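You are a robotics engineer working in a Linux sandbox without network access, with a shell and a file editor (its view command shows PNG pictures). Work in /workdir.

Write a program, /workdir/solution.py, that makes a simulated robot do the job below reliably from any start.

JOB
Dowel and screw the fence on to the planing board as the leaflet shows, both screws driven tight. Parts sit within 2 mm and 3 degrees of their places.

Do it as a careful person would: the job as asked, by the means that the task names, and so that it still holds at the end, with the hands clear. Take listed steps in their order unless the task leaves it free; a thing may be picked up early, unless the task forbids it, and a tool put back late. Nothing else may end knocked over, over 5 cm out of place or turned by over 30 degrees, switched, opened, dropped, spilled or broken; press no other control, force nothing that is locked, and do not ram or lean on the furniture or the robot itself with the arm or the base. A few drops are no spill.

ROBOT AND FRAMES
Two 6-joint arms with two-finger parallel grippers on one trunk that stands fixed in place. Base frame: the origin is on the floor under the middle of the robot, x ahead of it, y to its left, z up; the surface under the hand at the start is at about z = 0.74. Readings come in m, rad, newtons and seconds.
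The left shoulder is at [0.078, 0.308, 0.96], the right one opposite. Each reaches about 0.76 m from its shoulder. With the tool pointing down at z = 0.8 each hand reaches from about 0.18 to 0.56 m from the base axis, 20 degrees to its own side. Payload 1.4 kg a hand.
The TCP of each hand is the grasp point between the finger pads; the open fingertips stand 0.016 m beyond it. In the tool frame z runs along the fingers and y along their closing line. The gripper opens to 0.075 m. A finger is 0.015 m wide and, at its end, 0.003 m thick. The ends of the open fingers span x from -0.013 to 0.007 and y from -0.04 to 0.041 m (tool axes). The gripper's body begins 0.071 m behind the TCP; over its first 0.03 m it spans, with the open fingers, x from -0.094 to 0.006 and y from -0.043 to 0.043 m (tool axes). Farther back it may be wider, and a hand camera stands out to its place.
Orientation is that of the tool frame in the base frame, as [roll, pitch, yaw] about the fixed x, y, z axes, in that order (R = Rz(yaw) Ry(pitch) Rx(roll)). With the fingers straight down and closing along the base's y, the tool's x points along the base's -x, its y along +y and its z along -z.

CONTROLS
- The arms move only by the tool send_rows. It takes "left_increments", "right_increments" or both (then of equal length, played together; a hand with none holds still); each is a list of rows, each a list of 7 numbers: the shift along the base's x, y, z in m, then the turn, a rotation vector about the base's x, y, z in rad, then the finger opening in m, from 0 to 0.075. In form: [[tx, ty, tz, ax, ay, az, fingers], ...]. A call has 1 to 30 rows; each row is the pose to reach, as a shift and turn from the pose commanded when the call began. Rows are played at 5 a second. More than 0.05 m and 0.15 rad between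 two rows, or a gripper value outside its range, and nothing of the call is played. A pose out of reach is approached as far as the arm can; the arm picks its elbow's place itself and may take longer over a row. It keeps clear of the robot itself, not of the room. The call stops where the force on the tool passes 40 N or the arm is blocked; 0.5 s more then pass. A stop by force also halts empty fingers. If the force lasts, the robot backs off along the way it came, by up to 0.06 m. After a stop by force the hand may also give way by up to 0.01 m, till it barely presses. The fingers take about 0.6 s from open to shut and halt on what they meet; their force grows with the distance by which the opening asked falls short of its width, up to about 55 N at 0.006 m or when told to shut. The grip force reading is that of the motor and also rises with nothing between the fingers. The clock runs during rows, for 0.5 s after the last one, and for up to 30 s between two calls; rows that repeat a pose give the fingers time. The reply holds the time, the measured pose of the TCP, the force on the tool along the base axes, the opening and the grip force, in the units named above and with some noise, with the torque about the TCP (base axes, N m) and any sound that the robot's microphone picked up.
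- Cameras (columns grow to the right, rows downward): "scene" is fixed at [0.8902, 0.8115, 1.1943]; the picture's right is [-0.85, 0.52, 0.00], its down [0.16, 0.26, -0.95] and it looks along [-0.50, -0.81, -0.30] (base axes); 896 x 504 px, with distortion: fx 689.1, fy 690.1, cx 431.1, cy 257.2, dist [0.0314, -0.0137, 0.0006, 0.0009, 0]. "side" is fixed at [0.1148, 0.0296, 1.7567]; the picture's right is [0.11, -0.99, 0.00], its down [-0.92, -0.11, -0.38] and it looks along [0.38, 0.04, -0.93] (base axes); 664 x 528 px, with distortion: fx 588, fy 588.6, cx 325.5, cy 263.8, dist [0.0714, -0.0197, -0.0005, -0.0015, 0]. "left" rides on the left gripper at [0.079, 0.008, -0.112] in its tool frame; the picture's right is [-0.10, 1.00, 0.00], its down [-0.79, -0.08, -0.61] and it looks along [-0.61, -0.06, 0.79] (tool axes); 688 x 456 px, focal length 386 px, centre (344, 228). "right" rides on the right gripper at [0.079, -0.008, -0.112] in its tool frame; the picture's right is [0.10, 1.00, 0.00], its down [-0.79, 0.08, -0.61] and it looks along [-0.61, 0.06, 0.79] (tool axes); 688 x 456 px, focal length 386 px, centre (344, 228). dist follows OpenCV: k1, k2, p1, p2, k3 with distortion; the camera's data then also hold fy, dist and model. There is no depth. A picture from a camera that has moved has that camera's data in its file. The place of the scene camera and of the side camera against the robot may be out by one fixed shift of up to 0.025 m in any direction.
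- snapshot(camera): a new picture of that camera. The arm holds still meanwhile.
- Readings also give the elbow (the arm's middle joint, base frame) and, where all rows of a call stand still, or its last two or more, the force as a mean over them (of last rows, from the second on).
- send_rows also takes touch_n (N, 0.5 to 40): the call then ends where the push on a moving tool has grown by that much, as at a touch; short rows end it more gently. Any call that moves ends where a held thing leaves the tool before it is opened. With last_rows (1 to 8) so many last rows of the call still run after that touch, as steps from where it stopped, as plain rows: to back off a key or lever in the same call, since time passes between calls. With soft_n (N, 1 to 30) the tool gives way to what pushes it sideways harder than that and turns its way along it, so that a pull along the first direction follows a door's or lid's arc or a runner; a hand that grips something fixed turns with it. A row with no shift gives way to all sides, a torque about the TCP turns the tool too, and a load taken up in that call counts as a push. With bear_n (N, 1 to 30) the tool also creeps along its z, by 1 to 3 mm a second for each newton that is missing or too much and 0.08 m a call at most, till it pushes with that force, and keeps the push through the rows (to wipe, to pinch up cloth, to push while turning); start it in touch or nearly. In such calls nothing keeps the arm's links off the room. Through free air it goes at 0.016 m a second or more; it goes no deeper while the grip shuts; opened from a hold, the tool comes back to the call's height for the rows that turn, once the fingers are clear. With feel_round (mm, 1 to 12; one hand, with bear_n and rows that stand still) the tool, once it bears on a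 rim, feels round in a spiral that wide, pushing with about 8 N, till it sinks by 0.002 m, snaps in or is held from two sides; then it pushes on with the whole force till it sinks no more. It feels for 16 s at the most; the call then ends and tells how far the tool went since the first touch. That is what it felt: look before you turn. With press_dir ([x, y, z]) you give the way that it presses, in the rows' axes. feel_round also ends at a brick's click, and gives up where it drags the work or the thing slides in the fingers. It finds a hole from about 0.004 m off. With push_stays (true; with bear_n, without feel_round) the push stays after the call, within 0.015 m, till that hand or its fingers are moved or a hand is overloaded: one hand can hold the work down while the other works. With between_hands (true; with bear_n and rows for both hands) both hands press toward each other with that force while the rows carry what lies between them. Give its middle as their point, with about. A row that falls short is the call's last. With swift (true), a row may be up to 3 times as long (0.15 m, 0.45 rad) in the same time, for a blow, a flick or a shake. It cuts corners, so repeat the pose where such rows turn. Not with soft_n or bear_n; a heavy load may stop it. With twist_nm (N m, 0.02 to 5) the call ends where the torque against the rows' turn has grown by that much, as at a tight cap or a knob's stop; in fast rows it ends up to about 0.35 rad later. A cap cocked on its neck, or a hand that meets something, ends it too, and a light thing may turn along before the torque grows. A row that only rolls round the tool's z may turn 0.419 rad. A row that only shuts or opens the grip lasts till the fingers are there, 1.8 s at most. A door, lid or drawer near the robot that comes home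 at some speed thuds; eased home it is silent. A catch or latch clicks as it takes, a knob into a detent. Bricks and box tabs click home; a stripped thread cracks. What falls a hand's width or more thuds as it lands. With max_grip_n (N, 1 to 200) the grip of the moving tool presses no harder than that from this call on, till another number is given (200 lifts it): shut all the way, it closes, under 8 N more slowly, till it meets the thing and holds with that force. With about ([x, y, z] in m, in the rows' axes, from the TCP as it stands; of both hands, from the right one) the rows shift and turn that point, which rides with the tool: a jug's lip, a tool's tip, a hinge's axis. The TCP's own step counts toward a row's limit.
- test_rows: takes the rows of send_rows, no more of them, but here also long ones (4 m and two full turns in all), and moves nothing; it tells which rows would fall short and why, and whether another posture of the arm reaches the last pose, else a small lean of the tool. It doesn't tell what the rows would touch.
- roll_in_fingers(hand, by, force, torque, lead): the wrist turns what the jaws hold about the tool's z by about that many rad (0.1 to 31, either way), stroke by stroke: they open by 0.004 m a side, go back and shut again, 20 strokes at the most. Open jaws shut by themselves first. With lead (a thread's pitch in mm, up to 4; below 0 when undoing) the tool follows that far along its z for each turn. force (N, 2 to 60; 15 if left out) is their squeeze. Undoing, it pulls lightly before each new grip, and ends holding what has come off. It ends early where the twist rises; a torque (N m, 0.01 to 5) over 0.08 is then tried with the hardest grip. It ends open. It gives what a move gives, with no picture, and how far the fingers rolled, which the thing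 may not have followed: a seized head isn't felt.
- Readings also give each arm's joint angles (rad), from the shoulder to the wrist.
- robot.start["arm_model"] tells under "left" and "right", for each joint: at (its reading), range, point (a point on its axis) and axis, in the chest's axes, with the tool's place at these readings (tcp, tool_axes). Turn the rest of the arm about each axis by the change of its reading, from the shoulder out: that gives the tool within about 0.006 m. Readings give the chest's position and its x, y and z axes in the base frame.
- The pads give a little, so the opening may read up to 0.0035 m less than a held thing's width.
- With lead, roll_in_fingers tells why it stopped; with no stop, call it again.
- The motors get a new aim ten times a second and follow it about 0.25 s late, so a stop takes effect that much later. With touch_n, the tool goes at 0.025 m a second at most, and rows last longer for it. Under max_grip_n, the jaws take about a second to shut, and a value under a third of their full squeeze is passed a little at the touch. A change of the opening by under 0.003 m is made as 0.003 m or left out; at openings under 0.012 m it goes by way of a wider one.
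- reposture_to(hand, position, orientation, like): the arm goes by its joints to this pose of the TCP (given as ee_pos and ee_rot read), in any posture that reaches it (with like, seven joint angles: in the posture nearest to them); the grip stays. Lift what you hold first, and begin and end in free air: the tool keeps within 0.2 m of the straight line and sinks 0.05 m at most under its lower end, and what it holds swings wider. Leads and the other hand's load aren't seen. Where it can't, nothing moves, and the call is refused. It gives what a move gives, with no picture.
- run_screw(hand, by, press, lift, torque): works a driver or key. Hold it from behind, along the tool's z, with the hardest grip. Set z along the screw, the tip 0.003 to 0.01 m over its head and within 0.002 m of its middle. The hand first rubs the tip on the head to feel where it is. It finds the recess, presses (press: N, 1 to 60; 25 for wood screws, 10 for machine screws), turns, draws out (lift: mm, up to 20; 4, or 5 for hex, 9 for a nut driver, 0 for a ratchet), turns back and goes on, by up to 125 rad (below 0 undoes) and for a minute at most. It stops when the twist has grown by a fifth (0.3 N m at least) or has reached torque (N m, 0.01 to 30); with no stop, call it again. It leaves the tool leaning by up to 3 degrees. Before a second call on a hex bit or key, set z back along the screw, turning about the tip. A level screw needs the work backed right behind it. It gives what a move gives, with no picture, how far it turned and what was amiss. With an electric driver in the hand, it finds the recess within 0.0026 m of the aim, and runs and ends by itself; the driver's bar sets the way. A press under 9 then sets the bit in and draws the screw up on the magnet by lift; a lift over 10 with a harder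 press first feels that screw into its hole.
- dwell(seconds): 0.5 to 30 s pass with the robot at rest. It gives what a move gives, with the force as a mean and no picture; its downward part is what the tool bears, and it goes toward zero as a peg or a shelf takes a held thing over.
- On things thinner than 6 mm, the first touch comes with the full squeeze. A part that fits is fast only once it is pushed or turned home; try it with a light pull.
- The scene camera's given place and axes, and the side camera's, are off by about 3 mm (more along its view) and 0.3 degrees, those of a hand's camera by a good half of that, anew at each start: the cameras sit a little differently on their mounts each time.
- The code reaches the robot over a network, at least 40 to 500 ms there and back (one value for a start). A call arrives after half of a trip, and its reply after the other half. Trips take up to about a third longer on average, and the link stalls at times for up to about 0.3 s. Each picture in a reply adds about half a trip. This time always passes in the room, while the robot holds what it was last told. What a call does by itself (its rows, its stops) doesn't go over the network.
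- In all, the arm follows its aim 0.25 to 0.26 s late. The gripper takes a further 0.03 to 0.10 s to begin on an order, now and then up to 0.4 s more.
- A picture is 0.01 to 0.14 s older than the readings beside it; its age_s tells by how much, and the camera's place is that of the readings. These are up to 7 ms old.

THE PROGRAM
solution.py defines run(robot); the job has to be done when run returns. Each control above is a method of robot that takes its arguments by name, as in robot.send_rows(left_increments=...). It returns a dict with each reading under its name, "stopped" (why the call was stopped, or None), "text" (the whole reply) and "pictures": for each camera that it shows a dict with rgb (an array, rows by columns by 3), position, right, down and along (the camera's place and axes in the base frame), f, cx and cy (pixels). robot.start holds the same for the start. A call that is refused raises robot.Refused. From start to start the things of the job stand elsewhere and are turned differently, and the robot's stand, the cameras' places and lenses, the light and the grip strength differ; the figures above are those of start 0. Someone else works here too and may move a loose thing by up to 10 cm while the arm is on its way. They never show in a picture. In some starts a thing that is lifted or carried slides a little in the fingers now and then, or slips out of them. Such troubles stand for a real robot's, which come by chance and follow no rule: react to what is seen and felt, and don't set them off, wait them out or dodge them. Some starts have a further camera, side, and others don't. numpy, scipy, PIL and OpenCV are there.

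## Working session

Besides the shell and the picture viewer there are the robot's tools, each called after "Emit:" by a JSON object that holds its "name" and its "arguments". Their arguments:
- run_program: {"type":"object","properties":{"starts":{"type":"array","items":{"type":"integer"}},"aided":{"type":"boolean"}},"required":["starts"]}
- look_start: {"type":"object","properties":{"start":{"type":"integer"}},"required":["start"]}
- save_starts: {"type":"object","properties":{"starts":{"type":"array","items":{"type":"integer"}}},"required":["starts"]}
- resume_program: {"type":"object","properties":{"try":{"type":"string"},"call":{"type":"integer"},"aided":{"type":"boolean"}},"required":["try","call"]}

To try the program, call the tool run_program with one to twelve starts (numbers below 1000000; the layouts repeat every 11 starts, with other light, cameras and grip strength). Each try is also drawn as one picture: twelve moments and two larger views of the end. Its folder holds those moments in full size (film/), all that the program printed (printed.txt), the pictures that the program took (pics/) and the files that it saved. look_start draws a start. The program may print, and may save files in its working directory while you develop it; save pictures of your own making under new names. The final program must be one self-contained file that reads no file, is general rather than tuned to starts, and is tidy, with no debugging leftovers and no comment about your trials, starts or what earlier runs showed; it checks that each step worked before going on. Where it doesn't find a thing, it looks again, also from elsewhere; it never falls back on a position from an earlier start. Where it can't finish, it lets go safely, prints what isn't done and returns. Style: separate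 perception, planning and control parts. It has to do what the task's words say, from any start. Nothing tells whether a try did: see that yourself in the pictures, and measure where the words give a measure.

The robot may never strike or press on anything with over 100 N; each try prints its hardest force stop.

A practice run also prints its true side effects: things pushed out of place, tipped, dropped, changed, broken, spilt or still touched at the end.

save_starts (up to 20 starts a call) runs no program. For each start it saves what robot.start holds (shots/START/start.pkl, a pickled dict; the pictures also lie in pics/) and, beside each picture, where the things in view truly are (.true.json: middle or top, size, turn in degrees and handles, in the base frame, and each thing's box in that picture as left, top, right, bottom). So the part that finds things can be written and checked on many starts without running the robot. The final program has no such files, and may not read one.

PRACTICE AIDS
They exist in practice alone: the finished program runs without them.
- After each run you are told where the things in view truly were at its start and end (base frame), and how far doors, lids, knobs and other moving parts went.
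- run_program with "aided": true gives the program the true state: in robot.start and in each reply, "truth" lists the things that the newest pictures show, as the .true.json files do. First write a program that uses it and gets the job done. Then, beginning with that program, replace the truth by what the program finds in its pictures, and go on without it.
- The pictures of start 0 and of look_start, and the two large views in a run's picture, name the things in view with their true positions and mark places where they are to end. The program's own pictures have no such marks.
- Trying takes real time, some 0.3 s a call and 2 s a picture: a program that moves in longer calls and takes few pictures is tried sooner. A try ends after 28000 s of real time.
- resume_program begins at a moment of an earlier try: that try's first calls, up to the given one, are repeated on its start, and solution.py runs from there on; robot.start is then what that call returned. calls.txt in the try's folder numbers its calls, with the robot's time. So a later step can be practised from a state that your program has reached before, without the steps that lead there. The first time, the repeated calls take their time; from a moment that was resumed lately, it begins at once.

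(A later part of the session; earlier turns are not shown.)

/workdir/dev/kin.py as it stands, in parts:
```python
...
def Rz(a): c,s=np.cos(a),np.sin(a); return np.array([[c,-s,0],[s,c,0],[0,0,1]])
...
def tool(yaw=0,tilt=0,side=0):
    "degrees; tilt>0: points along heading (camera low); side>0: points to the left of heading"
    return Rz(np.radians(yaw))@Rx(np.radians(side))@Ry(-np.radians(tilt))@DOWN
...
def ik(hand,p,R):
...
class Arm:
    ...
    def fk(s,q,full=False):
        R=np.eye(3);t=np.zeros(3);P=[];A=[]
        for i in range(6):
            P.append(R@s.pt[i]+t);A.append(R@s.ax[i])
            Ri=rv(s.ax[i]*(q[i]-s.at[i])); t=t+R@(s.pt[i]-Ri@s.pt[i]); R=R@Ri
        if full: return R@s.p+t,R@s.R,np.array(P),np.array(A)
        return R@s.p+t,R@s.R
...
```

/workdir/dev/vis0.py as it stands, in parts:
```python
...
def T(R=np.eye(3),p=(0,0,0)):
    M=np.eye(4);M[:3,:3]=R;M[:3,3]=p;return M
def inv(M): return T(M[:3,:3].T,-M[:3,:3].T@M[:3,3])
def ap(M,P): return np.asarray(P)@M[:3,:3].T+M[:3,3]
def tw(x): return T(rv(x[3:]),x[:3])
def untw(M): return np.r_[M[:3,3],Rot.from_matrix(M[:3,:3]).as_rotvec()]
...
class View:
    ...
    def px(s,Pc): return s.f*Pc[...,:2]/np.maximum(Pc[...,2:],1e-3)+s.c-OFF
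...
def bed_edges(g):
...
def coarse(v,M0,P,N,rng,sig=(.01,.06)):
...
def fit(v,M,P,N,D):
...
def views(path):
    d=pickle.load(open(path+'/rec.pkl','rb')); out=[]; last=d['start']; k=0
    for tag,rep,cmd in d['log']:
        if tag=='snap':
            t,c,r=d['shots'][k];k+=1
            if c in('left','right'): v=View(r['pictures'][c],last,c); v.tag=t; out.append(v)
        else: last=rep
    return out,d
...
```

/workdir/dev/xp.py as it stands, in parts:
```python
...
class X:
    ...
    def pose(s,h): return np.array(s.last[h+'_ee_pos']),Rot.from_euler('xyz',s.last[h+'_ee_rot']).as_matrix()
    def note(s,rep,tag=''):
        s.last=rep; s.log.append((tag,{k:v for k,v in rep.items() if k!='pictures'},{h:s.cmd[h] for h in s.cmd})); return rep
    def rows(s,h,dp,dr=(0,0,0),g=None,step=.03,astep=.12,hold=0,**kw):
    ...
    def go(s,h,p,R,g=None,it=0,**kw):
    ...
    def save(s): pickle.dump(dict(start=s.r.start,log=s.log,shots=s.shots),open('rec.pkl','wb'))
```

Emit:
{"name": "run_program", "arguments": {"starts": [6,9,13], "aided": true}}

```text
start 6: the program ran to its end; ended at 55 s after 66 calls; force stops 0; side effects: none; picture: runs/003_start6/film.png
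truly, at the start (base frame, m): rebated birch bed middle [0.45, 0.013, 0.752], turned 84.0 degrees; walnut fence middle [0.648, 0.022, 0.751], turned -89.0 degrees; wooden dowel middle [0.591, 0.223, 0.744], turned 53.0 degrees; wooden dowel middle [0.599, 0.06, 0.744], turned -106.0 degrees; wood screw middle [0.457, 0.198, 0.763], turned 5.0 degrees; wood screw middle [0.487, 0.2, 0.763], turned 5.0 degrees; screw stand middle [0.442, 0.196, 0.756], turned 5.0 degrees; walnut peg middle [0.405, 0.375, 0.765], turned 90.0 degrees; walnut peg middle [0.405, 0.407, 0.765], turned 90.0 degrees; slotted stile middle [0.525, 0.31, 0.756], turned 1.0 degrees; peg block middle [0.405, 0.423, 0.751], turned -90.0 degrees; walnut peg middle [0.405, 0.439, 0.765], turned 90.0 degrees; walnut peg middle [0.405, 0.471, 0.765], turned 90.0 degrees; electric cross screwdriver middle [0.567, -0.221, 0.899], turned 0.0 degrees; tenoned rail middle [0.585, 0.378, 0.756], turned -89.0 degrees; tenoned rail middle [0.585, 0.447, 0.756], turned -91.0 degrees
truly, at the end (base frame, m): rebated birch bed middle [0.45, 0.013, 0.752], turned 84.0 degrees; walnut fence middle [0.648, 0.022, 0.751], turned -89.0 degrees; wooden dowel middle [0.591, 0.223, 0.744], turned 53.0 degrees; wooden dowel middle [0.599, 0.06, 0.744], turned -106.0 degrees; wood screw middle [0.457, 0.198, 0.763], turned 5.0 degrees; wood screw middle [0.487, 0.2, 0.763], turned 5.0 degrees; screw stand middle [0.442, 0.196, 0.756], turned 5.0 degrees; electric cross screwdriver middle [0.567, -0.221, 0.899], turned 0.0 degrees; way bar (green end pushed in: it drives in; red: o middle [0.567, -0.226, 0.848], slid to 0.005 (shut -0.005, open 0.005); electric cross screwdriver shaft middle [0.567, -0.22, 0.795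], turned to 0.0 degrees (shut 0.0, open 360.0); slotted stile middle [0.525, 0.31, 0.756], turned 1.0 degrees; tool block middle [0.61, -0.22, 0.775], turned 0.0 degrees; cross screwdriver middle [0.651, -0.22, 0.841], turned 0.0 degrees; walnut peg middle [0.405, 0.375, 0.765], turned 90.0 degrees; walnut peg middle [0.405, 0.407, 0.765], turned 90.0 degrees; tenoned rail middle [0.585, 0.378, 0.756], turned -89.0 degrees
truly, parts that move: way bar (green end pushed in: it drives in; red: o slides from -5 (shut) to 5 (open) mm: 5 at the start, 5 to 5 on the way, 5 at the end; electric cross screwdriver shaft turns from 0 (shut) to 360 (open) degrees: 0 at the start, 0 to 0 on the way, 0 at the end

start 9: the program ran to its end; ended at 65 s after 66 calls; force stops 0; side effects: none; picture: runs/003_start9/film.png
truly, at the start (base frame, m): rebated birch bed middle [0.443, -0.07, 0.752], turned 85.0 degrees; walnut fence middle [0.773, 0.116, 0.751], turned -38.0 degrees; wooden dowel middle [0.624, -0.034, 0.744], turned 15.0 degrees; wooden dowel middle [0.558, 0.175, 0.744], turned -10.0 degrees; wood screw middle [0.481, 0.126, 0.763], turned 8.0 degrees; wood screw middle [0.511, 0.131, 0.763], turned 8.0 degrees; walnut peg middle [0.405, 0.421, 0.765], turned 90.0 degrees; walnut peg middle [0.405, 0.389, 0.765], turned 90.0 degrees; walnut peg middle [0.405, 0.357, 0.765], turned 90.0 degrees; peg block middle [0.405, 0.373, 0.751], turned -90.0 degrees; electric cross screwdriver middle [0.567, -0.271, 0.899], turned 0.0 degrees; walnut peg middle [0.405, 0.325, 0.765], turned 90.0 degrees; way bar (green end pushed in: it drives in; red: o middle [0.567, -0.276, 0.848], slid to 0.005 (shut -0.005, open 0.005); electric cross screwdriver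 shaft middle [0.567, -0.27, 0.795], turned to 0.0 degrees (shut 0.0, open 360.0); screw stand middle [0.466, 0.123, 0.756], turned 8.0 degrees; tool block middle [0.61, -0.27, 0.775], turned 0.0 degrees
truly, at the end (base frame, m): rebated birch bed middle [0.443, -0.07, 0.752], turned 85.0 degrees; walnut fence middle [0.773, 0.116, 0.751], turned -38.0 degrees; wooden dowel middle [0.624, -0.034, 0.744], turned 15.0 degrees; wooden dowel middle [0.558, 0.175, 0.744], turned -10.0 degrees; wood screw middle [0.481, 0.126, 0.763], turned 8.0 degrees; wood screw middle [0.511, 0.131, 0.763], turned 8.0 degrees; screw stand middle [0.466, 0.123, 0.756], turned 8.0 degrees; electric cross screwdriver middle [0.567, -0.271, 0.899], turned 0.0 degrees; slotted stile middle [0.525, 0.26, 0.756], turned 1.0 degrees; way bar (green end pushed in: it drives in; red: o middle [0.567, -0.276, 0.848], slid to 0.005 (shut -0.005, open 0.005); walnut peg middle [0.405, 0.325, 0.765], turned 90.0 degrees; electric cross screwdriver shaft middle [0.567, -0.27, 0.795], turned to 0.0 degrees (shut 0.0, open 360.0); walnut peg middle [0.405, 0.357, 0.765], turned 90.0 degrees; peg block middle [0.405, 0.373, 0.751], turned -90.0 degrees; tool block middle [0.61, -0.27, 0.775], turned 0.0 degrees; walnut peg middle [0.405, 0.389, 0.765], turned 90.0 degrees
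truly, parts that move: way bar (green end pushed in: it drives in; red: o slides from -5 (shut) to 5 (open) mm: 5 at the start, 5 to 5 on the way, 5 at the end; electric cross screwdriver shaft turns from 0 (shut) to 360 (open) degrees: 0 at the start, 0 to 0 on the way, 0 at the end

start 13: the program ran to its end; ended at 76 s after 66 calls; force stops 0; side effects: none; picture: runs/003_start13/film.png
truly, at the start (base frame, m): rebated birch bed middle [0.498, -0.112, 0.752], turned 92.0 degrees; walnut fence middle [0.658, -0.045, 0.751], turned -97.0 degrees; wooden dowel middle [0.386, 0.113, 0.744], turned -49.0 degrees; wooden dowel middle [0.625, 0.141, 0.744], turned 142.0 degrees; wood screw middle [0.504, 0.104, 0.763], turned 8.0 degrees; wood screw middle [0.533, 0.108, 0.763], turned 8.0 degrees; walnut peg middle [0.455, 0.371, 0.765], turned 90.0 degrees; walnut peg middle [0.455, 0.339, 0.765], turned 90.0 degrees; walnut peg middle [0.455, 0.307, 0.765], turned 90.0 degrees; screw stand middle [0.489, 0.102, 0.756], turned 8.0 degrees; peg block middle [0.455, 0.323, 0.751], turned -90.0 degrees; walnut peg middle [0.455, 0.275, 0.765], turned 90.0 degrees; electric cross screwdriver middle [0.617, -0.321, 0.899], turned 0.0 degrees; way bar (green end pushed in: it drives in; red: o middle [0.617, -0.326, 0.848], slid to 0.005 (shut -0.005, open 0.005); electric cross screwdriver shaft middle [0.617, -0.32, 0.795], turned to 0.0 degrees (shut 0.0, open 360.0); tool block middle [0.66, -0.32, 0.775], turned 0.0 degrees
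truly, at the end (base frame, m): rebated birch bed middle [0.498, -0.112, 0.752], turned 92.0 degrees; walnut fence middle [0.658, -0.045, 0.751], turned -97.0 degrees; wooden dowel middle [0.386, 0.113, 0.744], turned -49.0 degrees; wooden dowel middle [0.625, 0.141, 0.744], turned 142.0 degrees; wood screw middle [0.504, 0.104, 0.763], turned 8.0 degrees; wood screw middle [0.533, 0.108, 0.763], turned 8.0 degrees; screw stand middle [0.489, 0.102, 0.756], turned 8.0 degrees; electric cross screwdriver middle [0.617, -0.321, 0.899], turned 0.0 degrees; way bar (green end pushed in: it drives in; red: o middle [0.617, -0.326, 0.848], slid to 0.005 (shut -0.005, open 0.005); electric cross screwdriver shaft middle [0.617, -0.32, 0.795], turned to 0.0 degrees (shut 0.0, open 360.0); slotted stile middle [0.575, 0.21, 0.756], turned 1.0 degrees; tool block middle [0.66, -0.32, 0.775], turned 0.0 degrees; walnut peg middle [0.455, 0.275, 0.765], turned 90.0 degrees; cross screwdriver middle [0.701, -0.32, 0.841], turned 0.0 degrees; walnut peg middle [0.455, 0.307, 0.765], turned 90.0 degrees; peg block middle [0.455, 0.323, 0.751], turned -90.0 degrees
truly, parts that move: way bar (green end pushed in: it drives in; red: o slides from -5 (shut) to 5 (open) mm: 5 at the start, 5 to 5 on the way, 5 at the end; electric cross screwdriver shaft turns from 0 (shut) to 360 (open) degrees: 0 at the start, 0 to 0 on the way, 0 at the end
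```

```bash
cd /workdir; cat > /tmp/a.py <<'E'
import sys; sys.path.insert(0,'dev')
from vis0 import *; from mont import mont
from scipy.optimize import least_squares
rng=np.random.default_rng(0)
out={}
for st in (6,9,13):
    V,d=views(f'runs/003_start{st}')
    bed=[t for t in d['start']['truth'] if 'bed' in t['name']][0]
    g=np.array([-.045,.016,.025,-.085,.053,.0215,.004,.0014])
    B=T(Rz(np.radians(bed['yaw']-90)),bed['centre'][:2]+[.74])
    P,N,D=bed_edges(g); k=(D==0)&~((P[:,0]==g[0])); k&=np.arange(len(P))%2==0
    Ms=[];E={}
    for v in V:
        M0=inv(v.tool@E.get(v.h,np.eye(4))@v.mount)@B
        M=coarse(v,M0,P[k],N[k],rng,(.004,.01) if v.h in E else (.01,.06)); M=fit(v,M,P,N,D)[0]; Ms.append(M)
        E.setdefault(v.h,inv(v.tool)@B@inv(M)@inv(v.mount))
    F=[fit(v,M,P,N,D) for v,M in zip(V,Ms)]; Ms=[f[0] for f in F]
    if st==6:
        use=range(0,12)
        def res(x):
            P,N,D=bed_edges(x[:8]); out=[]
            for j,i in enumerate(use):
                e,n,ok=F[i][1]; out.append(((V[i].px(ap(Ms[i]@tw(x[8+6*j:14+6*j]),P))-e)*n).sum(1)[ok])
            return np.concatenate(out)
        r=least_squares(res,np.r_[g,np.zeros(6*len(use))],loss='cauchy',f_scale=.5,x_scale=.001,max_nfev=15); print(r.x[:8]*1000)
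    out[st]=dict(B=B,start={k:v for k,v in d['start'].items() if k!='pictures'},obs=[dict(h=v.h,q=v.q,tool=v.tool,mount=v.mount,M=f[0],H=f[3],n=f[1][2].sum(),med=np.median(np.abs(f[2]))) for v,f in zip(V,F)])
pickle.dump(out,open('/tmp/obs.pkl','wb'))
E
python3 /tmp/a.py
cat > /tmp/b.py <<'E'
import sys; sys.path.insert(0,'dev')
from vis0 import *
from scipy.optimize import least_squares
out=pickle.load(open('/tmp/obs.pkl','rb'))
def grav(a,q):
    p,R,P,A=a.fk(q,True)
    C=[(P[1]+P[2])/2,(P[2]+P[3])/2,P[4],p-.11*R[:,2]-.044*R[:,0]]; m=[1.47,.98,.47,1.0]; first=[1,2,3,5]
    tau=np.zeros(6)
    for c,mm,f in zip(C,m,first):
        for j in range(f+1): tau[j]+=A[j]@np.cross(c-P[j],[0,0,-9.81*mm])
    return tau
for st,o in out.items():
  for h in ('right','left'):
    a=Arm(o['start']['arm_model'][h],np.array(o['start']['chest position']))
    ob=[x for x in o['obs'] if x['h']==h and x['n']>110 and x['med']<.2]
    B=o['B']
    for x in ob: x['tau']=grav(a,x['q']); p,R=a.fk(x['q']); x['fk']=T(R,p)
    def pred(x,z):
        p,R=a.fk(x['q']+z[:6]+z[6:12]*x['tau']); return T(R,p)@inv(x['fk'])@x['tool']@tw(z[12:18])
    for name,sig in (('tool',[1e-6]*12+[.01]*3+[.1]*3),('joint',[.05]*6+[1e-6]*6+[.002]*3+[.003]*3),('joint+sag',[.05]*6+[.01]*6+[.002]*3+[.003]*3),('all',[.05]*6+[.01]*6+[.01]*3+[.1]*3)):
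        sig=np.r_[sig,.0005,.0005,.005]
        def err(z): 
            Bz=B@T(Rz(z[20]),[z[18],z[19],0]); return np.array([untw(inv(pred(x,z))@Bz@inv(x['M'])@inv(x['mount'])) for x in ob])
        r=least_squares(lambda z:np.r_[(err(z)/[.0005,.0005,.0005,.002,.002,.002]).ravel(),z/sig],np.zeros(21),x_scale=sig,loss='soft_l1')
        e=err(r.x); print(st,h,len(ob),name,'rms mm',np.round(e[:,:3].std(0)*1000,2),'deg',np.round(np.degrees(e[:,3:].std(0)),2))
        if name in('joint+sag','all'): print('     off',np.round(np.degrees(r.x[:6]),2),'sag deg/Nm',np.round(np.degrees(r.x[6:12]),2),'tool',np.round(r.x[12:15]*1000,1),np.round(np.degrees(r.x[15:18]),2))
    print('   mount',untw(ob[0]['mount']))
E
python3 /tmp/b.py
```

```text
[-45.0002  16.179   24.9279 -84.9732  52.9459  20.0336   3.5988   1.1051]
6 right 17 tool rms mm [0.98 1.27 1.11] deg [0.76 0.64 0.36]
6 right 17 joint rms mm [0.5  0.8  0.99] deg [0.15 0.16 0.26]
6 right 17 joint+sag rms mm [0.45 0.68 0.8 ] deg [0.16 0.15 0.24]
     off [-0.13  0.13  2.66  1.17  0.57  2.03] sag deg/Nm [-0.    0.01 -0.57  0.65  0.13 -0.  ] tool [-0.8 -0.1  2.6] [-0.07  0.11  0.01]
6 right 17 all rms mm [0.46 0.67 0.79] deg [0.16 0.15 0.24]
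     off [-0.13  0.1   2.78  1.18  0.58  0.08] sag deg/Nm [ 0.    0.01 -0.6   0.67  0.15 -0.  ] tool [-0.8  1.3  2.8] [-0.08  0.12  1.96]
   mount [ 0.0789 -0.0086 -0.1116 -0.5353 -0.4852  1.4153]
6 left 12 tool rms mm [0.89 0.65 1.46] deg [0.6  0.37 0.4 ]
6 left 12 joint rms mm [0.64 0.66 0.83] deg [0.09 0.09 0.13]
6 left 12 joint+sag rms mm [0.44 0.7  0.5 ] deg [0.08 0.13 0.13]
     off [-0.09 -1.39  2.93 -1.48 -0.5   0.85] sag deg/Nm [ 0.    0.08 -0.45  0.48  0.46  0.  ] tool [-0.4 -1.9  2.6] [-0.17 -0.05  0.  ]
6 left 12 all rms mm [0.43 0.7  0.5 ] deg [0.08 0.13 0.13]
     off [-0.08 -1.49  2.9  -1.43 -0.53  0.15] sag deg/Nm [-0.    0.09 -0.44  0.54  0.57  0.  ] tool [-0.3 -2.6  2.9] [-0.22 -0.08 -0.73]
   mount [ 0.0794  0.0078 -0.1121 -0.4984 -0.5471  1.602 ]
9 right 20 tool rms mm [1.05 1.42 1.23] deg [1.01 0.85 0.33]
9 right 20 joint rms mm [0.48 0.65 0.83] deg [0.18 0.1  0.14]
9 right 20 joint+sag rms mm [0.5  0.6  0.78] deg [0.14 0.1  0.12]
     off [ 0.14  0.36  1.64  1.3   0.74 -0.13] sag deg/Nm [-0.   -0.03 -0.32  0.76 -0.15 -0.  ] tool [-1.8  1.7  2.1] [ 0.15  0.09 -0.01]
9 right 20 all rms mm [0.5  0.6  0.77] deg [0.14 0.1  0.12]
     off [0.14 0.36 1.63 1.33 0.74 0.  ] sag deg/Nm [-0.   -0.03 -0.33  0.78 -0.14 -0.  ] tool [-1.8  1.6  2.3] [ 0.15  0.09 -0.13]
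   mount [ 0.0794 -0.0086 -0.1122 -0.5334 -0.4843  1.415 ]
9 left 12 tool rms mm [1.6  0.92 1.51] deg [1.01 0.43 0.5 ]
9 left 12 joint rms mm [0.92 0.83 1.11] deg [0.11 0.06 0.13]
9 left 12 joint+sag rms mm [0.88 0.88 0.86] deg [0.13 0.07 0.13]
     off [ 0.57 -1.31  1.7  -2.4   0.82  0.23] sag deg/Nm [-0.    0.08 -0.14  0.16  0.27  0.  ] tool [ 1.  -1.3 -0.5] [-0.16 -0.    0.01]
9 left 12 all rms mm [0.92 0.9  0.85] deg [0.12 0.07 0.13]
     off [ 0.57 -1.27  1.66 -2.44  0.81  0.6 ] sag deg/Nm [ 0.    0.08 -0.12  0.13  0.27  0.  ] tool [ 1.  -1.2 -0.8] [-0.21  0.    0.31]
   mount [ 0.079   0.008  -0.1124 -0.4953 -0.5495  1.6016]
13 right 18 tool rms mm [0.46 0.67 0.63] deg [0.76 0.37 0.23]
13 right 18 joint rms mm [0.41 0.51 0.39] deg [0.11 0.08 0.11]
13 right 18 joint+sag rms mm [0.41 0.54 0.3 ] deg [0.1  0.06 0.11]
     off [ 0.08 -0.74  1.79 -1.41  0.29  1.99] sag deg/Nm [ 0.    0.03 -0.25  0.38  0.43 -0.  ] tool [ 1.3 -0.5 -0.9] [0.16 0.14 0.01]
13 right 18 all rms mm [0.41 0.54 0.3 ] deg [0.1  0.06 0.11]
     off [ 0.08 -0.72  1.76 -1.42  0.28  0.65] sag deg/Nm [-0.    0.03 -0.24  0.35  0.38 -0.  ] tool [ 1.4  0.5 -1. ] [0.17 0.15 1.35]
   mount [ 0.079  -0.008  -0.1119 -0.5373 -0.4831  1.412 ]
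13 left 11 tool rms mm [0.9  0.84 0.69] deg [0.41 1.02 0.17]
13 left 11 joint rms mm [0.93 0.86 0.42] deg [0.09 0.06 0.11]
13 left 11 joint+sag rms mm [0.87 0.86 0.44] deg [0.06 0.04 0.11]
     off [ 1.03 -0.72  0.03 -0.38  2.06 -1.09] sag deg/Nm [0.   0.04 0.02 0.28 0.46 0.  ] tool [-0.4  0.1  4.1] [-0.12  0.22  0.  ]
13 left 11 all rms mm [0.87 0.86 0.44] deg [0.06 0.05 0.11]
     off [ 1.04 -0.79  0.12 -0.4   2.05 -0.13] sag deg/Nm [0.   0.04 0.   0.34 0.42 0.  ] tool [-0.2  0.9  4.5] [-0.15  0.25  0.96]
   mount [ 0.0791  0.0079 -0.1123 -0.4975 -0.5486  1.5995]
```

```bash
cd /workdir; cat > /tmp/c.py <<'E'
import sys; sys.path.insert(0,'dev')
from vis0 import *
import matplotlib
E
python3 -c "import matplotlib" ; cat > /tmp/c.py <<'E'
import sys; sys.path.insert(0,'dev')
from vis0 import *
for st in (6,9,13):
  d=pickle.load(open(f'runs/003_start{st}/rec.pkl','rb'))
  for h in ('right','left'):
    prev=None;L=[];D=[]
    for tag,rep,cmd in d['log']:
        if tag!='rows': continue
        qc=ik(h,*cmd[h])[0]; q=ik(h,rep[h+'_ee_pos'],Rot.from_euler('xyz',rep[h+'_ee_rot']).as_matrix())[0]
        if prev is not None and np.abs(qc-prev).max()>1e-6: L.append(qc-q);D.append(qc-prev)
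        prev=qc
    L=np.array(L)*1000;D=np.array(D)
    print(st,h)
    for j in range(6):
        a=L[D[:,j]>.03,j];b=L[D[:,j]<-.03,j]
        print('   j',j+1,'up',np.round(np.percentile(a,[0,25,50,75,100]),1),'down',np.round(np.percentile(b,[0,25,50,75,100]),1))
E
python3 /tmp/c.py
```

```text
6 right
   j 1 up [-435.2 -315.5   -0.8    3.6    4.4] down [-439.5 -326.9  -97.3   -1.5  801.6]
   j 2 up [ -0.4   9.2  18.7 311.6 766.5] down [-11.8  -6.9 186.4 590.4 934.6]
   j 3 up [-770.3 -607.2 -221.4    1.3   13. ] down [-1107.5  -639.6   -16.     -7.7     8.9]
   j 4 up [  5.2   8.6 147.2 689.8 857.7] down [-13.3  -3.4   3.1 432.5 692.2]
   j 5 up [-476.5 -427.    -2.2    5.1    5.8] down [-597.6 -139.7   -6.    -4.3  566.8]
   j 6 up [ -2.   -0.3   4.3 203.7 406.6] down [  -4.8   -2.6  205.8  391.5 1406.8]
6 left
   j 1 up [-1.9  1.1  2.8  5.3  5.6] down [-4.4 -3.7 -3.1 -2.9  1.1]
   j 2 up [ 1.8  5.   5.9  9.3 17. ] down [-7.7 -7.7 -7.6 -7.5 -7.3]
   j 3 up [-0.7  1.   2.   3.2  5.5] down [-26.5 -14.8  -8.8  -2.9  -2.2]
   j 4 up [ 1.3  5.7 10.  11.4 14.3] down [-7.8 -3.9  0.3  5.8  8.2]
   j 5 up [-0.7  3.9  5.6  5.8  5.9] down [-10.9  -8.4  -6.   -5.7  -4. ]
   j 6 up [ 0.6  3.9  7.3  7.7 11.4] down [-5.1 -4.5 -2.1 -1.9  1.2]
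9 right
   j 1 up [-2.  -0.7  1.1  2.9  4.6] down [-7.  -3.7 -3.  -1.1  1.7]
   j 2 up [ 1.5  5.9  6.6  8.4 14.4] down [-10.6  -7.1  -5.4  -3.    0.5]
   j 3 up [-5.3  0.6  1.3  5.6  6.8] down [-18.7  -9.3  -6.   -2.3   3. ]
   j 4 up [-3.9  3.3  7.5  8.8 16.2] down [-7.9 -6.3 -4.5 -3.8  2.5]
   j 5 up [0.1 2.1 3.8 4.9 9.9] down [-8.2 -6.7 -4.7 -3.3 -1.4]
   j 6 up [-4.1  2.7  4.8  5.2  7.8] down [-6.9 -4.7 -3.   0.4  4.8]
9 left
   j 1 up [1.4 1.5 2.1 3.2 3.9] down [-2.1 -2.  -1.3  0.   2.2]
   j 2 up [ 4.5  6.5  7.8  9.4 15. ] down [-8.5 -6.2 -4.2 -1.4 -0.6]
   j 3 up [-7.4 -5.2 -1.2 -0.5  3.3] down [-22.9 -15.3 -12.4  -9.7  -2.9]
   j 4 up [-0.7  0.3  5.7  6.6 16.4] down [-13.   -5.4   1.2   5.3  13.5]
   j 5 up [-1.9  1.9  2.1  6.7  8.4] down [-7.3 -5.4 -2.3 -1.8 -0.7]
   j 6 up [-0.   2.   3.   4.4  5.6] down [-5.6 -4.8 -3.7 -1.7 -0.2]
13 right
   j 1 up [-1.6  0.3  1.   2.6  6.3] down [-7.6 -4.2 -2.9 -2.1  0.4]
   j 2 up [-6.2 -2.3  3.4  6.2  9.4] down [-13.   -9.2  -8.7  -2.4   5.8]
   j 3 up [-9.4 -1.2  4.9  8.1 14.2] down [-23.2  -8.    3.1   6.4  17.9]
   j 4 up [-12.2  -1.7   0.9   4.7  14.1] down [-13.6  -9.7  -3.8  -0.8   1.5]
   j 5 up [1.2 1.6 3.2 3.8 5.3] down [-12.2  -9.3  -7.6  -5.4  -2.8]
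   j 6 up [-5.3 -2.   1.4  4.5  8.2] down [-8.  -6.  -3.6 -3.  -1.5]
13 left
   j 1 up [-3.1 -1.3  1.2  3.7  4.3] down [-7.5 -2.7 -2.2 -2.2  1. ]
   j 2 up [ 0.9  7.6 10.  11.9 16.6] down [-14.8 -14.7 -13.6 -11.9  -9.9]
   j 3 up [ 6.7  7.7  9.9 13.1 16.9] down [-26.  -14.8 -10.9  -1.8   1.7]
   j 4 up [ 0.1  0.5  4.4 10.8 16.6] down [-8.6 -7.6 -4.7 -1.2  1.8]
   j 5 up [0.3 0.9 7.3 8.2 9.2] down [-5.5 -4.4 -4.  -3.4 -2.1]
   j 6 up [-2.  -0.3  1.3  5.5  7.9] down [-9.2 -4.  -2.9 -1.1  0.5]Traceback (most recent call last):
  File "<string>", line 1, in <module>
    import matplotlib
ModuleNotFoundError: No module named 'matplotlib'
```

```bash
cd /workdir; cat > /tmp/c.py <<'E'
import sys; sys.path.insert(0,'dev')
from vis0 import *
d=pickle.load(open(f'runs/003_start6/rec.pkl','rb'))
n=0
for tag,rep,cmd in d['log']:
    if tag!='rows': continue
    extra=[l for l in rep['text'].split('\n') if not l.startswith(('left_','right_','chest','clock','right joints','left joints'))]
    if extra or n<8: print(n,extra,rep['stopped'],cmd['right'][0],rep['right_ee_pos'],[k for k in rep if not k.startswith(('left_','right_','chest'))] if extra else '')
    n+=1
E
python3 /tmp/c.py
cat > solution.py <<'E'
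import sys,os,time; sys.path.insert(0,'/workdir/dev')
from xp import *
def run(robot):
    x=X(robot); h='right'
    def show(t=''):
        qc=ik(h,*x.cmd[h])[0]; q=ik(h,*x.pose(h))[0]
        ex=[l for l in x.last['text'].split('\n') if not l.startswith(('left_','right_','chest','clock','right joints','left joints'))]
        print(t,np.round(x.pose(h)[0]*1000,1),x.err(h)[0],np.round((qc-q)*1000,1),x.last['right_ft_force'],x.last['clock'],ex)
    try:
        x.go(h,[.47,-.18,.80],tool(5,20),g=0,hold=3); show()
        x.note(robot.dwell(seconds=2)); show('dwell')
        for ax in (0,1,2):
            for sg in (1,-1):
                for i in range(6):
                    x.rows(h,np.eye(3)[ax]*sg*.001); show(f'{ax}{sg:+}')
        x.rows(h,[0,0,-.04],step=.003,touch_n=4); show('touch')
        x.rows(h,[0,0,0],hold=3); show('still')
        x.rows(h,[0,0,0],hold=3); show('still')
        for i in range(6): x.rows(h,[0,0,-.003],hold=2); show('press')
        for i in range(9): x.rows(h,[0,0,.003],hold=2); show('up')
        x.rows(h,[0,0,0],hold=15,bear_n=10); show('bear')
        x.rows(h,[0,0,0],hold=3); show('still')
        x.rows(h,[0,0,0],hold=15,bear_n=20,press_dir=[0,0,-1]); show('bear')
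        x.rows(h,[0,0,0],hold=3); show('still')
        x.rows(h,[0,0,.03],hold=3); show('up')
    finally: x.save()
E
```

```text
0 [] None [0.2969 0.0312 0.8876] [0.2958, 0.0295, 0.8874] 
1 [] None [0.3659 0.0208 0.867 ] [0.3663, 0.0191, 0.868] 
2 [] None [ 0.3374 -0.0062  0.8969] [0.3361, -0.0066, 0.8943] 
3 [] None [ 0.3888 -0.0591  0.9373] [0.3872, -0.0606, 0.9371] 
4 [] None [ 0.4252 -0.0393  0.9111] [0.425, -0.0406, 0.9131] 
5 [] None [ 0.4083 -0.0315  0.8854] [0.4083, -0.0324, 0.8833] 
6 [] None [ 0.4523 -0.0261  0.8851] [0.4512, -0.0251, 0.8876] 
7 [] None [ 0.4028 -0.0305  0.9437] [0.4031, -0.031, 0.9384] 
12 ['right hand out of reach, approached as far as the arm can: row 1 (row 1: the arm would meet the other arm; short by 0.011 m and 0.087 rad)'] None [0.4258 0.0379 0.8881] [0.3162, 0.0378, 0.8761] ['stopped', 'text', 'clock', 'right hand out of reach, approached as far as the arm can', "right joints allow a turn about the tool's z of", 'truth']
16 ["right hand out of reach, approached as far as the arm can: row 3 (row 3: the arm would meet the robot's body; short by 0.009 m and 0.035 rad)"] None [0.3272 0.036  0.8785] [0.224, 0.0312, 0.865] ['stopped', 'text', 'clock', 'right hand out of reach, approached as far as the arm can', "right joints allow a turn about the tool's z of", 'truth']
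17 ["right hand out of reach, approached as far as the arm can: row 1 (row 1: the arm would meet the robot's body; short by 0.008 m and 0.017 rad)"] None [0.3625 0.0486 0.8685] [0.2344, 0.0374, 0.8635] ['stopped', 'text', 'clock', 'right hand out of reach, approached as far as the arm can', "right joints allow a turn about the tool's z of", 'truth']
21 ['the right forearm leant on something, up to 20 N'] None [ 0.28 -0.42  1.  ] [0.1523, -0.4186, 0.9949] ['stopped', 'text', 'clock', "right joints allow a turn about the tool's z of", 'the right forearm leant on something, up to 20 N', 'truth']
22 ['the right forearm leant on something, up to 17 N'] None [ 0.28 -0.42  1.  ] [0.1521, -0.4182, 0.9948] ['stopped', 'text', 'clock', "left joints allow a turn about the tool's z of", 'the right forearm leant on something, up to 17 N', 'truth']
23 ['the right forearm leant on something, up to 17 N'] None [ 0.28 -0.42  1.  ] [0.1521, -0.418, 0.9949] ['stopped', 'text', 'clock', "left joints allow a turn about the tool's z of", 'the right forearm leant on something, up to 17 N', 'truth']
24 ['the right forearm leant on something, up to 15 N'] None [ 0.28 -0.42  1.  ] [0.1521, -0.4179, 0.9949] ['stopped', 'text', 'clock', "left joints allow a turn about the tool's z of", 'the right forearm leant on something, up to 15 N', 'truth']
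25 ['the right forearm leant on something, up to 18 N'] None [ 0.28 -0.42  1.  ] [0.1519, -0.4179, 0.9949] ['stopped', 'text', 'clock', "left joints allow a turn about the tool's z of", 'the right forearm leant on something, up to 18 N', 'truth']
26 ['the right forearm leant on something, up to 18 N'] None [ 0.28 -0.42  1.  ] [0.1519, -0.418, 0.995] ['stopped', 'text', 'clock', "left joints allow a turn about the tool's z of", 'the right forearm leant on something, up to 18 N', 'truth']
27 ['the right forearm leant on something, up to 18 N'] None [ 0.28 -0.42  1.  ] [0.1518, -0.4177, 0.995] ['stopped', 'text', 'clock', "left joints allow a turn about the tool's z of", 'the right forearm leant on something, up to 18 N', 'truth']
28 ['the right forearm leant on something, up to 16 N'] None [ 0.28 -0.42  1.  ] [0.1517, -0.4177, 0.9951] ['stopped', 'text', 'clock', "left joints allow a turn about the tool's z of", 'the right forearm leant on something, up to 16 N', 'truth']
29 ['the right forearm leant on something, up to 19 N'] None [ 0.28 -0.42  1.  ] [0.1511, -0.4173, 0.9951] ['stopped', 'text', 'clock', "left joints allow a turn about the tool's z of", 'the right forearm leant on something, up to 19 N', 'truth']
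30 ['the right forearm leant on something, up to 16 N'] None [ 0.28 -0.42  1.  ] [0.1511, -0.4173, 0.9951] ['stopped', 'text', 'clock', "left joints allow a turn about the tool's z of", 'the right forearm leant on something, up to 16 N', 'truth']
31 ['the right forearm leant on something, up to 15 N'] None [ 0.28 -0.42  1.  ] [0.151, -0.4172, 0.9952] ['stopped', 'text', 'clock', "left joints allow a turn about the tool's z of", 'the right forearm leant on something, up to 15 N', 'truth']
32 ['the right forearm leant on something, up to 16 N'] None [ 0.28 -0.42  1.  ] [0.151, -0.4172, 0.9952] ['stopped', 'text', 'clock', "left joints allow a turn about the tool's z of", 'the right forearm leant on something, up to 16 N', 'truth']
33 ['the right forearm leant on something, up to 16 N'] None [ 0.28 -0.42  1.  ] [0.1509, -0.4172, 0.9952] ['stopped', 'text', 'clock', "left joints allow a turn about the tool's z of", 'the right forearm leant on something, up to 16 N', 'truth']
```

Emit:
{"name": "run_program", "arguments": {"starts": [0]}}

```text
start 0: the program ran to its end; ended at 88 s after 61 calls; force stops 0; side effects: planing bed is still touched; picture: runs/004_start0/film.png
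truly, at the start (base frame, m): rebated birch bed middle [0.449, -0.182, 0.752], turned 95.0 degrees; walnut fence middle [0.638, 0.02, 0.751], turned -179.0 degrees; wooden dowel middle [0.609, -0.084, 0.744], turned 139.0 degrees; wooden dowel middle [0.605, 0.083, 0.744], turned 42.0 degrees; wood screw middle [0.443, 0.083, 0.763], turned 11.0 degrees; wood screw middle [0.473, 0.088, 0.763], turned 11.0 degrees; walnut peg middle [0.405, 0.321, 0.765], turned 90.0 degrees; walnut peg middle [0.405, 0.289, 0.765], turned 90.0 degrees; walnut peg middle [0.405, 0.257, 0.765], turned 90.0 degrees; peg block middle [0.405, 0.273, 0.751], turned -90.0 degrees; electric cross screwdriver middle [0.567, -0.371, 0.899], turned 0.0 degrees; walnut peg middle [0.405, 0.225, 0.765], turned 90.0 degrees; way bar (green end pushed in: it drives in; red: o middle [0.567, -0.376, 0.848], slid to 0.005 (shut -0.005, open 0.005); electric cross screwdriver shaft middle [0.567, -0.37, 0.795], turned to 0.0 degrees (shut 0.0, open 360.0); cross screwdriver middle [0.651, -0.37, 0.841], turned 0.0 degrees; tool block middle [0.61, -0.37, 0.775], turned 0.0 degrees
truly, at the end (base frame, m): rebated birch bed middle [0.449, -0.182, 0.752], turned 95.0 degrees; walnut fence middle [0.638, 0.02, 0.751], turned -179.0 degrees; wooden dowel middle [0.609, -0.084, 0.744], turned 139.0 degrees; wooden dowel middle [0.605, 0.083, 0.744], turned 42.0 degrees; wood screw middle [0.443, 0.083, 0.763], turned 11.0 degrees; wood screw middle [0.473, 0.088, 0.763], turned 11.0 degrees; electric cross screwdriver shaft middle [0.567, -0.37, 0.795], turned to 0.0 degrees (shut 0.0, open 360.0); way bar (green end pushed in: it drives in; red: o middle [0.567, -0.376, 0.848], slid to 0.005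 (shut -0.005, open 0.005); tool block middle [0.61, -0.37, 0.775], turned 0.0 degrees; electric cross screwdriver middle [0.567, -0.371, 0.899], turned 0.0 degrees; walnut peg middle [0.405, 0.321, 0.765], turned 90.0 degrees; walnut peg middle [0.405, 0.289, 0.765], turned 90.0 degrees; screw stand middle [0.429, 0.079, 0.756], turned 11.0 degrees; cross screwdriver middle [0.651, -0.37, 0.841], turned 0.0 degrees; walnut peg middle [0.405, 0.257, 0.765], turned 90.0 degrees; peg block middle [0.405, 0.273, 0.751], turned -90.0 degrees
truly, parts that move: way bar (green end pushed in: it drives in; red: o slides from -5 (shut) to 5 (open) mm: 5 at the start, 5 to 5 on the way, 5 at the end; electric cross screwdriver shaft turns from 0 (shut) to 360 (open) degrees: 0 at the start, 0 to 0 on the way, 0 at the end
 much as was asked; the commanded pose now lies on the row's line, as far along as the tool got"]
still [ 470.8 -178.5  781. ] [ 0.8  1.5 21. ] [ -1.4  47.7  16.4 -59.5   3.4  -0.7] [-0.4, -0.1, 0.4] 50.4 []
still [ 470.8 -178.5  781. ] [ 0.8  1.5 21. ] [ -1.4  47.7  16.4 -59.5   3.4  -0.7] [-0.4, -0.1, 0.2] 52.1 []
press [ 470.9 -179.   780.8] [ 0.9  1.  23.8] [  0.6  55.   17.2 -66.9   6.    1.2] [-0.9, 1.5, 1.1] 53.6 []
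press [ 470.8 -178.5  780.6] [ 0.8  1.5 26.6] [ -0.6  61.7  18.9 -75.5   5.6   0.1] [-0.6, 0.7, 4.1] 55.1 []
press [ 470.9 -178.7  780.6] [ 0.9  1.3 29.6] [ -0.1  68.9  20.6 -84.4   5.8   0.6] [-1.4, -0.6, 4.9] 56.6 []
press [ 470.9 -178.6  780.4] [ 0.9  1.4 32.4] [ -0.3  75.9  22.  -92.7   5.7   0.3] [-1.3, -0.4, 7.0] 58.1 []
press [ 470.8 -178.4  780.3] [ 0.8  1.6 35.3] [  -1.3   83.1   23.2 -101.5    4.4   -0.5] [-1.1, 0.2, 9.1] 59.6 []
press [ 470.9 -178.6  780.1] [ 0.9  1.4 38.1] [  -0.7   90.2   24.3 -109.6    4.6   -0. ] [-1.9, -0.4, 9.7] 61.1 []
up [ 470.9 -178.8  780.3] [ 0.9  1.2 35.3] [   0.1   83.3   22.8 -101.1    5.5   -0.2] [-1.7, -0.4, 7.8] 62.6 []
up [ 470.8 -178.5  780.4] [ 0.8  1.5 32.4] [ -0.7  76.   21.7 -92.6   5.3  -0.9] [-2.4, -1.0, 6.0] 64.3 []
up [ 470.9 -178.7  780.7] [ 0.9  1.3 29.7] [ -0.1  69.1  20.7 -84.8   5.4  -0.4] [-1.4, -0.1, 6.3] 65.9 []
up [ 470.9 -178.8  780.8] [ 0.9  1.2 26.8] [  0.1  62.1  19.2 -76.1   5.5  -0.2] [-0.5, 1.1, 3.5] 67.3 []
up [ 470.9 -178.9  781. ] [ 0.9  1.1 24. ] [  0.3  55.3  17.5 -67.7   5.6   0. ] [0.0, 1.1, 0.8] 68.8 []
up [ 470.9 -178.5  781.3] [ 0.9  1.5 21.3] [ -0.7  49.6  14.  -56.6   5.2   0.1] [-0.1, -0.1, -0.4] 70.3 []
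up [ 470.2 -178.5  781.4] [ 0.2  1.5 18.4] [ -1.2  42.1  14.1 -53.2   5.1   0.3] [0.4, -0.7, -0.4] 71.7 []
up [ 468.2 -179.5  781.8] [-1.8  0.5 15.8] [ -0.4  36.7  12.8 -55.7   5.2   0.5] [-0.1, 0.9, -1.5] 73.3 []
up [ 468.1 -179.9  784.9] [-1.9  0.1 15.9] [  0.4  37.1  12.5 -55.9   4.8  -0.7] [0.0, 0.5, -0.6] 74.7 []
bear [ 479.3 -177.2  779.7] [ 9.3  2.8 10.7] [  1.9  -2.6  56.3 -48.5   5.8   3.4] [-6.8, -1.6, 10.0] 78.8 []
still [ 479.3 -177.4  779.8] [ 9.3  2.6 10.8] [  2.3  -2.2  56.  -48.7   6.    3.8] [-5.7, -0.6, 10.1] 80.5 []
bear [ 479.3 -177.2  778.9] [9.3 2.8 9.9] [  2.   -5.6  58.3 -49.5   6.3   3.4] [-10.5, -2.8, 20.9] 84.7 []
still [ 479.3 -177.2  778.9] [9.3 2.8 9.9] [  2.   -5.6  58.3 -49.5   6.3   3.4] [-9.8, -2.7, 21.0] 86.3 []
up [ 479.5 -177.3  780.5] [  9.5   2.7 -18.5] [  2.1 -67.9  31.5  39.5   6.    5.3] [-2.5, -0.7, 4.6] 88.0 []
```

```bash
cd /workdir; cat $(ls -d runs/*|tail -1)/printed.txt | sed 's/  */ /g'
```

```text
 [ 470. -179.5 802.7] [0. 0.5 2.7] [ 2. 6. 2.2 -6.9 6.5 -5.3] [-1.1, -1.0, 0.5] 3.0 []
dwell [ 470.1 -179.5 802.7] [0.1 0.5 2.7] [ 2. 5.7 2.7 -7.1 6.5 -5.2] [-1.4, 0.1, 0.5] 5.9 []
0+1 [ 470.2 -179.7 801.6] [-0.8 0.3 1.6] [ 2. 5.8 -2.5 -2.9 7.4 -3.4] [-1.5, 0.3, 0.1] 6.9 []
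0+1 [ 470.8 -181. 801.4] [-1.2 -1. 1.4] [ 4.7 7.8 -6.9 -0.4 8. -1.8] [-0.3, -0.1, 0.5] 8.1 []
0+1 [ 472.8 -179.5 801.7] [-0.2 0.5 1.7] [ 1.7 6. -2.9 0.3 6.7 -3.5] [0.6, 0.8, 0.5] 9.2 []
0+1 [ 473.1 -179. 801.5] [-0.9 1. 1.5] [-0.6 7. -5.6 1.5 4.6 -3.9] [-3.0, -0.3, 1.1] 10.3 []
0+1 [ 475.1 -178.8 802. ] [0.1 1.2 2. ] [ 0. 7. -3.9 3.1 5.6 -4.9] [-1.8, -0.2, 0.0] 11.4 []
0+1 [ 476.2 -179.3 802.3] [0.2 0.7 2.3] [ 1.1 9.1 -6.6 5.6 5.6 -3.7] [-1.1, -0.3, 0.5] 12.6 []
0-1 [ 476. -178.1 802.7] [1. 1.9 2.7] [-1. 6.3 0.1 1.7 5.5 -3.9] [2.9, 0.5, 0.7] 13.7 []
0-1 [ 475.2 -178.9 802.1] [1.2 1.1 2.1] [ 1.1 3.9 1.8 0.6 6.6 -2. ] [0.8, 0.4, 0.1] 14.8 []
0-1 [ 473.9 -178.7 800.9] [0.9 1.3 0.9] [ 0.3 0.1 3.4 -0.4 5.9 -3. ] [-0.2, 0.9, 0.4] 15.9 []
0-1 [ 472.7 -179.1 799.9] [ 0.7 0.9 -0.1] [ 0.9 -2.4 3.5 -0. 5.9 -1.6] [1.4, -0.2, 0.4] 17.0 []
0-1 [ 470.5 -179.5 798.2] [-0.5 0.5 -1.8] [ 1.1 -5.2 1.4 -0.1 6.3 -0.8] [0.8, 0.4, -0.6] 18.1 []
0-1 [ 469.6 -179.6 798.2] [-0.4 0.4 -1.8] [ 1.6 -6.8 4.4 -3.4 7.5 1.4] [3.3, 0.8, 0.2] 19.1 []
1+1 [ 469. -179. 797.5] [-1. 0. -2.5] [ 2.1 -6. -0.3 0.5 7.7 1.9] [1.3, 0.3, 0.4] 20.4 []
1+1 [ 468.8 -178.6 797.4] [-1.2 -0.6 -2.6] [ 3. -5.1 -2.2 1.6 7.3 3.7] [0.7, 0.9, -0.6] 21.5 []
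1+1 [ 468.5 -177.3 797.4] [-1.5 -0.3 -2.6] [ 2.1 -4.5 -3.3 2. 7. 2.8] [1.2, 1.4, -0.3] 22.6 []
1+1 [ 468.4 -176.1 797.9] [-1.6 -0.1 -2.1] [ 1.6 -3.3 -3. 0.4 6.9 2.3] [-1.0, -1.0, -1.8] 23.8 []
1+1 [ 468.2 -175.8 797.6] [-1.8 -0.8 -2.4] [ 3. -2.6 -5.6 2.5 7.4 3.7] [0.4, -0.1, -0.4] 24.8 []
1+1 [ 467.9 -174.9 797.5] [-2.1 -0.9 -2.5] [ 3.9 -1.5 -8.1 4.4 9.9 5.4] [-0.5, 0.3, 0.8] 25.9 []
1-1 [ 467.9 -174.9 797.5] [-2.1 0.1 -2.5] [ 1.6 -2.5 -6.4 3.5 9.2 3.3] [0.2, -0.3, -0.3] 27.0 []
1-1 [ 468.1 -175.3 797.6] [-1.9 0.7 -2.4] [ 0.3 -3.5 -4.1 2.2 8.7 2.1] [-0.7, -0.1, -0.4] 28.1 []
1-1 [ 468.5 -176.1 797.7] [-1.5 0.9 -2.3] [-0.1 -3.4 -4.2 3.9 7.5 -0.1] [-0.6, -0.2, -0.4] 29.2 []
1-1 [ 468.6 -176.7 797.6] [-1.4 1.3 -2.4] [-1. -4.3 -3. 3.5 6.6 -2.8] [-0.3, -0.5, 0.3] 30.2 []
1-1 [ 468.5 -176.4 797.6] [-1.5 2.6 -2.4] [-4.4 -5.3 -1.3 2.6 5.8 -2.2] [-1.1, -0.2, 0.6] 31.4 []
1-1 [ 468.8 -178. 797.5] [-1.2 2. -2.5] [-2.9 -5.9 -0.7 2.4 4.9 -4.6] [1.1, 0.3, -0.5] 32.5 []
2+1 [ 469.1 -178.4 798.7] [-0.9 1.6 -2.3] [-1.1 -5.1 -1.4 3.8 7.3 -2.8] [2.0, 0.3, -0.2] 33.6 []
2+1 [ 469.1 -178.3 798.6] [-0.9 1.7 -3.4] [-2.2 -7. -3.4 8.3 4.8 -3.8] [0.1, 1.0, -0.3] 34.7 []
2+1 [ 469.1 -178.9 799.5] [-0.9 1.1 -3.5] [-0.4 -6.4 -4.9 9.4 6.4 -2.1] [0.4, 0.2, -0.9] 35.9 []
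2+1 [ 468.5 -178.7 800.2] [-1.5 1.3 -3.8] [-1.5 -6.9 -5.1 7.9 5.4 -3.3] [0.0, 0.0, -0.9] 36.9 []
2+1 [ 468.8 -179.3 800.8] [-1.2 0.7 -4.2] [ 0.3 -9.3 -2.4 5.8 6.4 -1.7] [-1.1, 0.1, -1.1] 38.0 []
2+1 [ 469.2 -179.3 802.1] [-0.8 0.7 -3.9] [ 0.3 -7.9 -4. 8.9 5.8 -1.5] [0.5, 0.8, -0.8] 39.0 []
2-1 [ 469. -179.3 802.2] [-1. 0.7 -2.8] [ 0.3 -5.8 -2.3 4.1 6. -1.6] [-0.7, -0.2, 0.4] 40.1 []
2-1 [ 469. -179.3 802. ] [-1. 0.7 -2. ] [ 0.3 -4.2 -1.3 1.5 6. -1.6] [0.5, 0.4, -0.5] 41.2 []
2-1 [ 469.2 -179.3 802. ] [-0.8 0.7 -1. ] [ 0.2 -1.5 -1.7 1.1 5.6 -1.5] [0.2, -0.6, 0.5] 42.4 []
2-1 [ 469.6 -179.2 802. ] [-0.4 0.8 0. ] [ 0.2 -0.2 0.5 -1.4 5.4 -1.5] [-0.8, 0.3, -0.9] 43.5 []
2-1 [ 470.2 -178.9 802.2] [0.2 1.1 1.2] [ 0.1 1.6 2.7 -3.2 6. -1.4] [1.9, 0.5, 0.7] 44.6 []
2-1 [ 470.5 -178.6 802. ] [0.5 1.4 2. ] [-0.5 3.4 3. -3.4 5.4 -1.9] [0.0, 0.1, -0.5] 45.6 []
STOP stopped in row 10 (right hand): the force on the tool changed by as much as was asked; the commanded pose now lies on the row's line, as far along as the tool got
touch [ 470.4 -177.6 780.9] [ 0.4 2.4 20.9] [ -3.6 46.6 18.3 -62.2 3.7 -1. ] [-4.3, -1.5, 1.3] 48.7 ["stopped in row 10 (right hand): the force on the tool changed by as much as was asked; the commanded pose now lies on the row's line, as far along as the tool got"]
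still [ 470.8 -178.5 781. ] [ 0.8 1.5 21. ] [ -1.4 47.7 16.4 -59.5 3.4 -0.7] [-0.4, -0.1, 0.4] 50.4 []
still [ 470.8 -178.5 781. ] [ 0.8 1.5 21. ] [ -1.4 47.7 16.4 -59.5 3.4 -0.7] [-0.4, -0.1, 0.2] 52.1 []
press [ 470.9 -179. 780.8] [ 0.9 1. 23.8] [ 0.6 55. 17.2 -66.9 6. 1.2] [-0.9, 1.5, 1.1] 53.6 []
press [ 470.8 -178.5 780.6] [ 0.8 1.5 26.6] [ -0.6 61.7 18.9 -75.5 5.6 0.1] [-0.6, 0.7, 4.1] 55.1 []
press [ 470.9 -178.7 780.6] [ 0.9 1.3 29.6] [ -0.1 68.9 20.6 -84.4 5.8 0.6] [-1.4, -0.6, 4.9] 56.6 []
press [ 470.9 -178.6 780.4] [ 0.9 1.4 32.4] [ -0.3 75.9 22. -92.7 5.7 0.3] [-1.3, -0.4, 7.0] 58.1 []
press [ 470.8 -178.4 780.3] [ 0.8 1.6 35.3] [ -1.3 83.1 23.2 -101.5 4.4 -0.5] [-1.1, 0.2, 9.1] 59.6 []
press [ 470.9 -178.6 780.1] [ 0.9 1.4 38.1] [ -0.7 90.2 24.3 -109.6 4.6 -0. ] [-1.9, -0.4, 9.7] 61.1 []
up [ 470.9 -178.8 780.3] [ 0.9 1.2 35.3] [ 0.1 83.3 22.8 -101.1 5.5 -0.2] [-1.7, -0.4, 7.8] 62.6 []
up [ 470.8 -178.5 780.4] [ 0.8 1.5 32.4] [ -0.7 76. 21.7 -92.6 5.3 -0.9] [-2.4, -1.0, 6.0] 64.3 []
up [ 470.9 -178.7 780.7] [ 0.9 1.3 29.7] [ -0.1 69.1 20.7 -84.8 5.4 -0.4] [-1.4, -0.1, 6.3] 65.9 []
up [ 470.9 -178.8 780.8] [ 0.9 1.2 26.8] [ 0.1 62.1 19.2 -76.1 5.5 -0.2] [-0.5, 1.1, 3.5] 67.3 []
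up [ 470.9 -178.9 781. ] [ 0.9 1.1 24. ] [ 0.3 55.3 17.5 -67.7 5.6 0. ] [0.0, 1.1, 0.8] 68.8 []
up [ 470.9 -178.5 781.3] [ 0.9 1.5 21.3] [ -0.7 49.6 14. -56.6 5.2 0.1] [-0.1, -0.1, -0.4] 70.3 []
up [ 470.2 -178.5 781.4] [ 0.2 1.5 18.4] [ -1.2 42.1 14.1 -53.2 5.1 0.3] [0.4, -0.7, -0.4] 71.7 []
up [ 468.2 -179.5 781.8] [-1.8 0.5 15.8] [ -0.4 36.7 12.8 -55.7 5.2 0.5] [-0.1, 0.9, -1.5] 73.3 []
up [ 468.1 -179.9 784.9] [-1.9 0.1 15.9] [ 0.4 37.1 12.5 -55.9 4.8 -0.7] [0.0, 0.5, -0.6] 74.7 []
bear [ 479.3 -177.2 779.7] [ 9.3 2.8 10.7] [ 1.9 -2.6 56.3 -48.5 5.8 3.4] [-6.8, -1.6, 10.0] 78.8 []
still [ 479.3 -177.4 779.8] [ 9.3 2.6 10.8] [ 2.3 -2.2 56. -48.7 6. 3.8] [-5.7, -0.6, 10.1] 80.5 []
bear [ 479.3 -177.2 778.9] [9.3 2.8 9.9] [ 2. -5.6 58.3 -49.5 6.3 3.4] [-10.5, -2.8, 20.9] 84.7 []
still [ 479.3 -177.2 778.9] [9.3 2.8 9.9] [ 2. -5.6 58.3 -49.5 6.3 3.4] [-9.8, -2.7, 21.0] 86.3 []
up [ 479.5 -177.3 780.5] [ 9.5 2.7 -18.5] [ 2.1 -67.9 31.5 39.5 6. 5.3] [-2.5, -0.7, 4.6] 88.0 []
```

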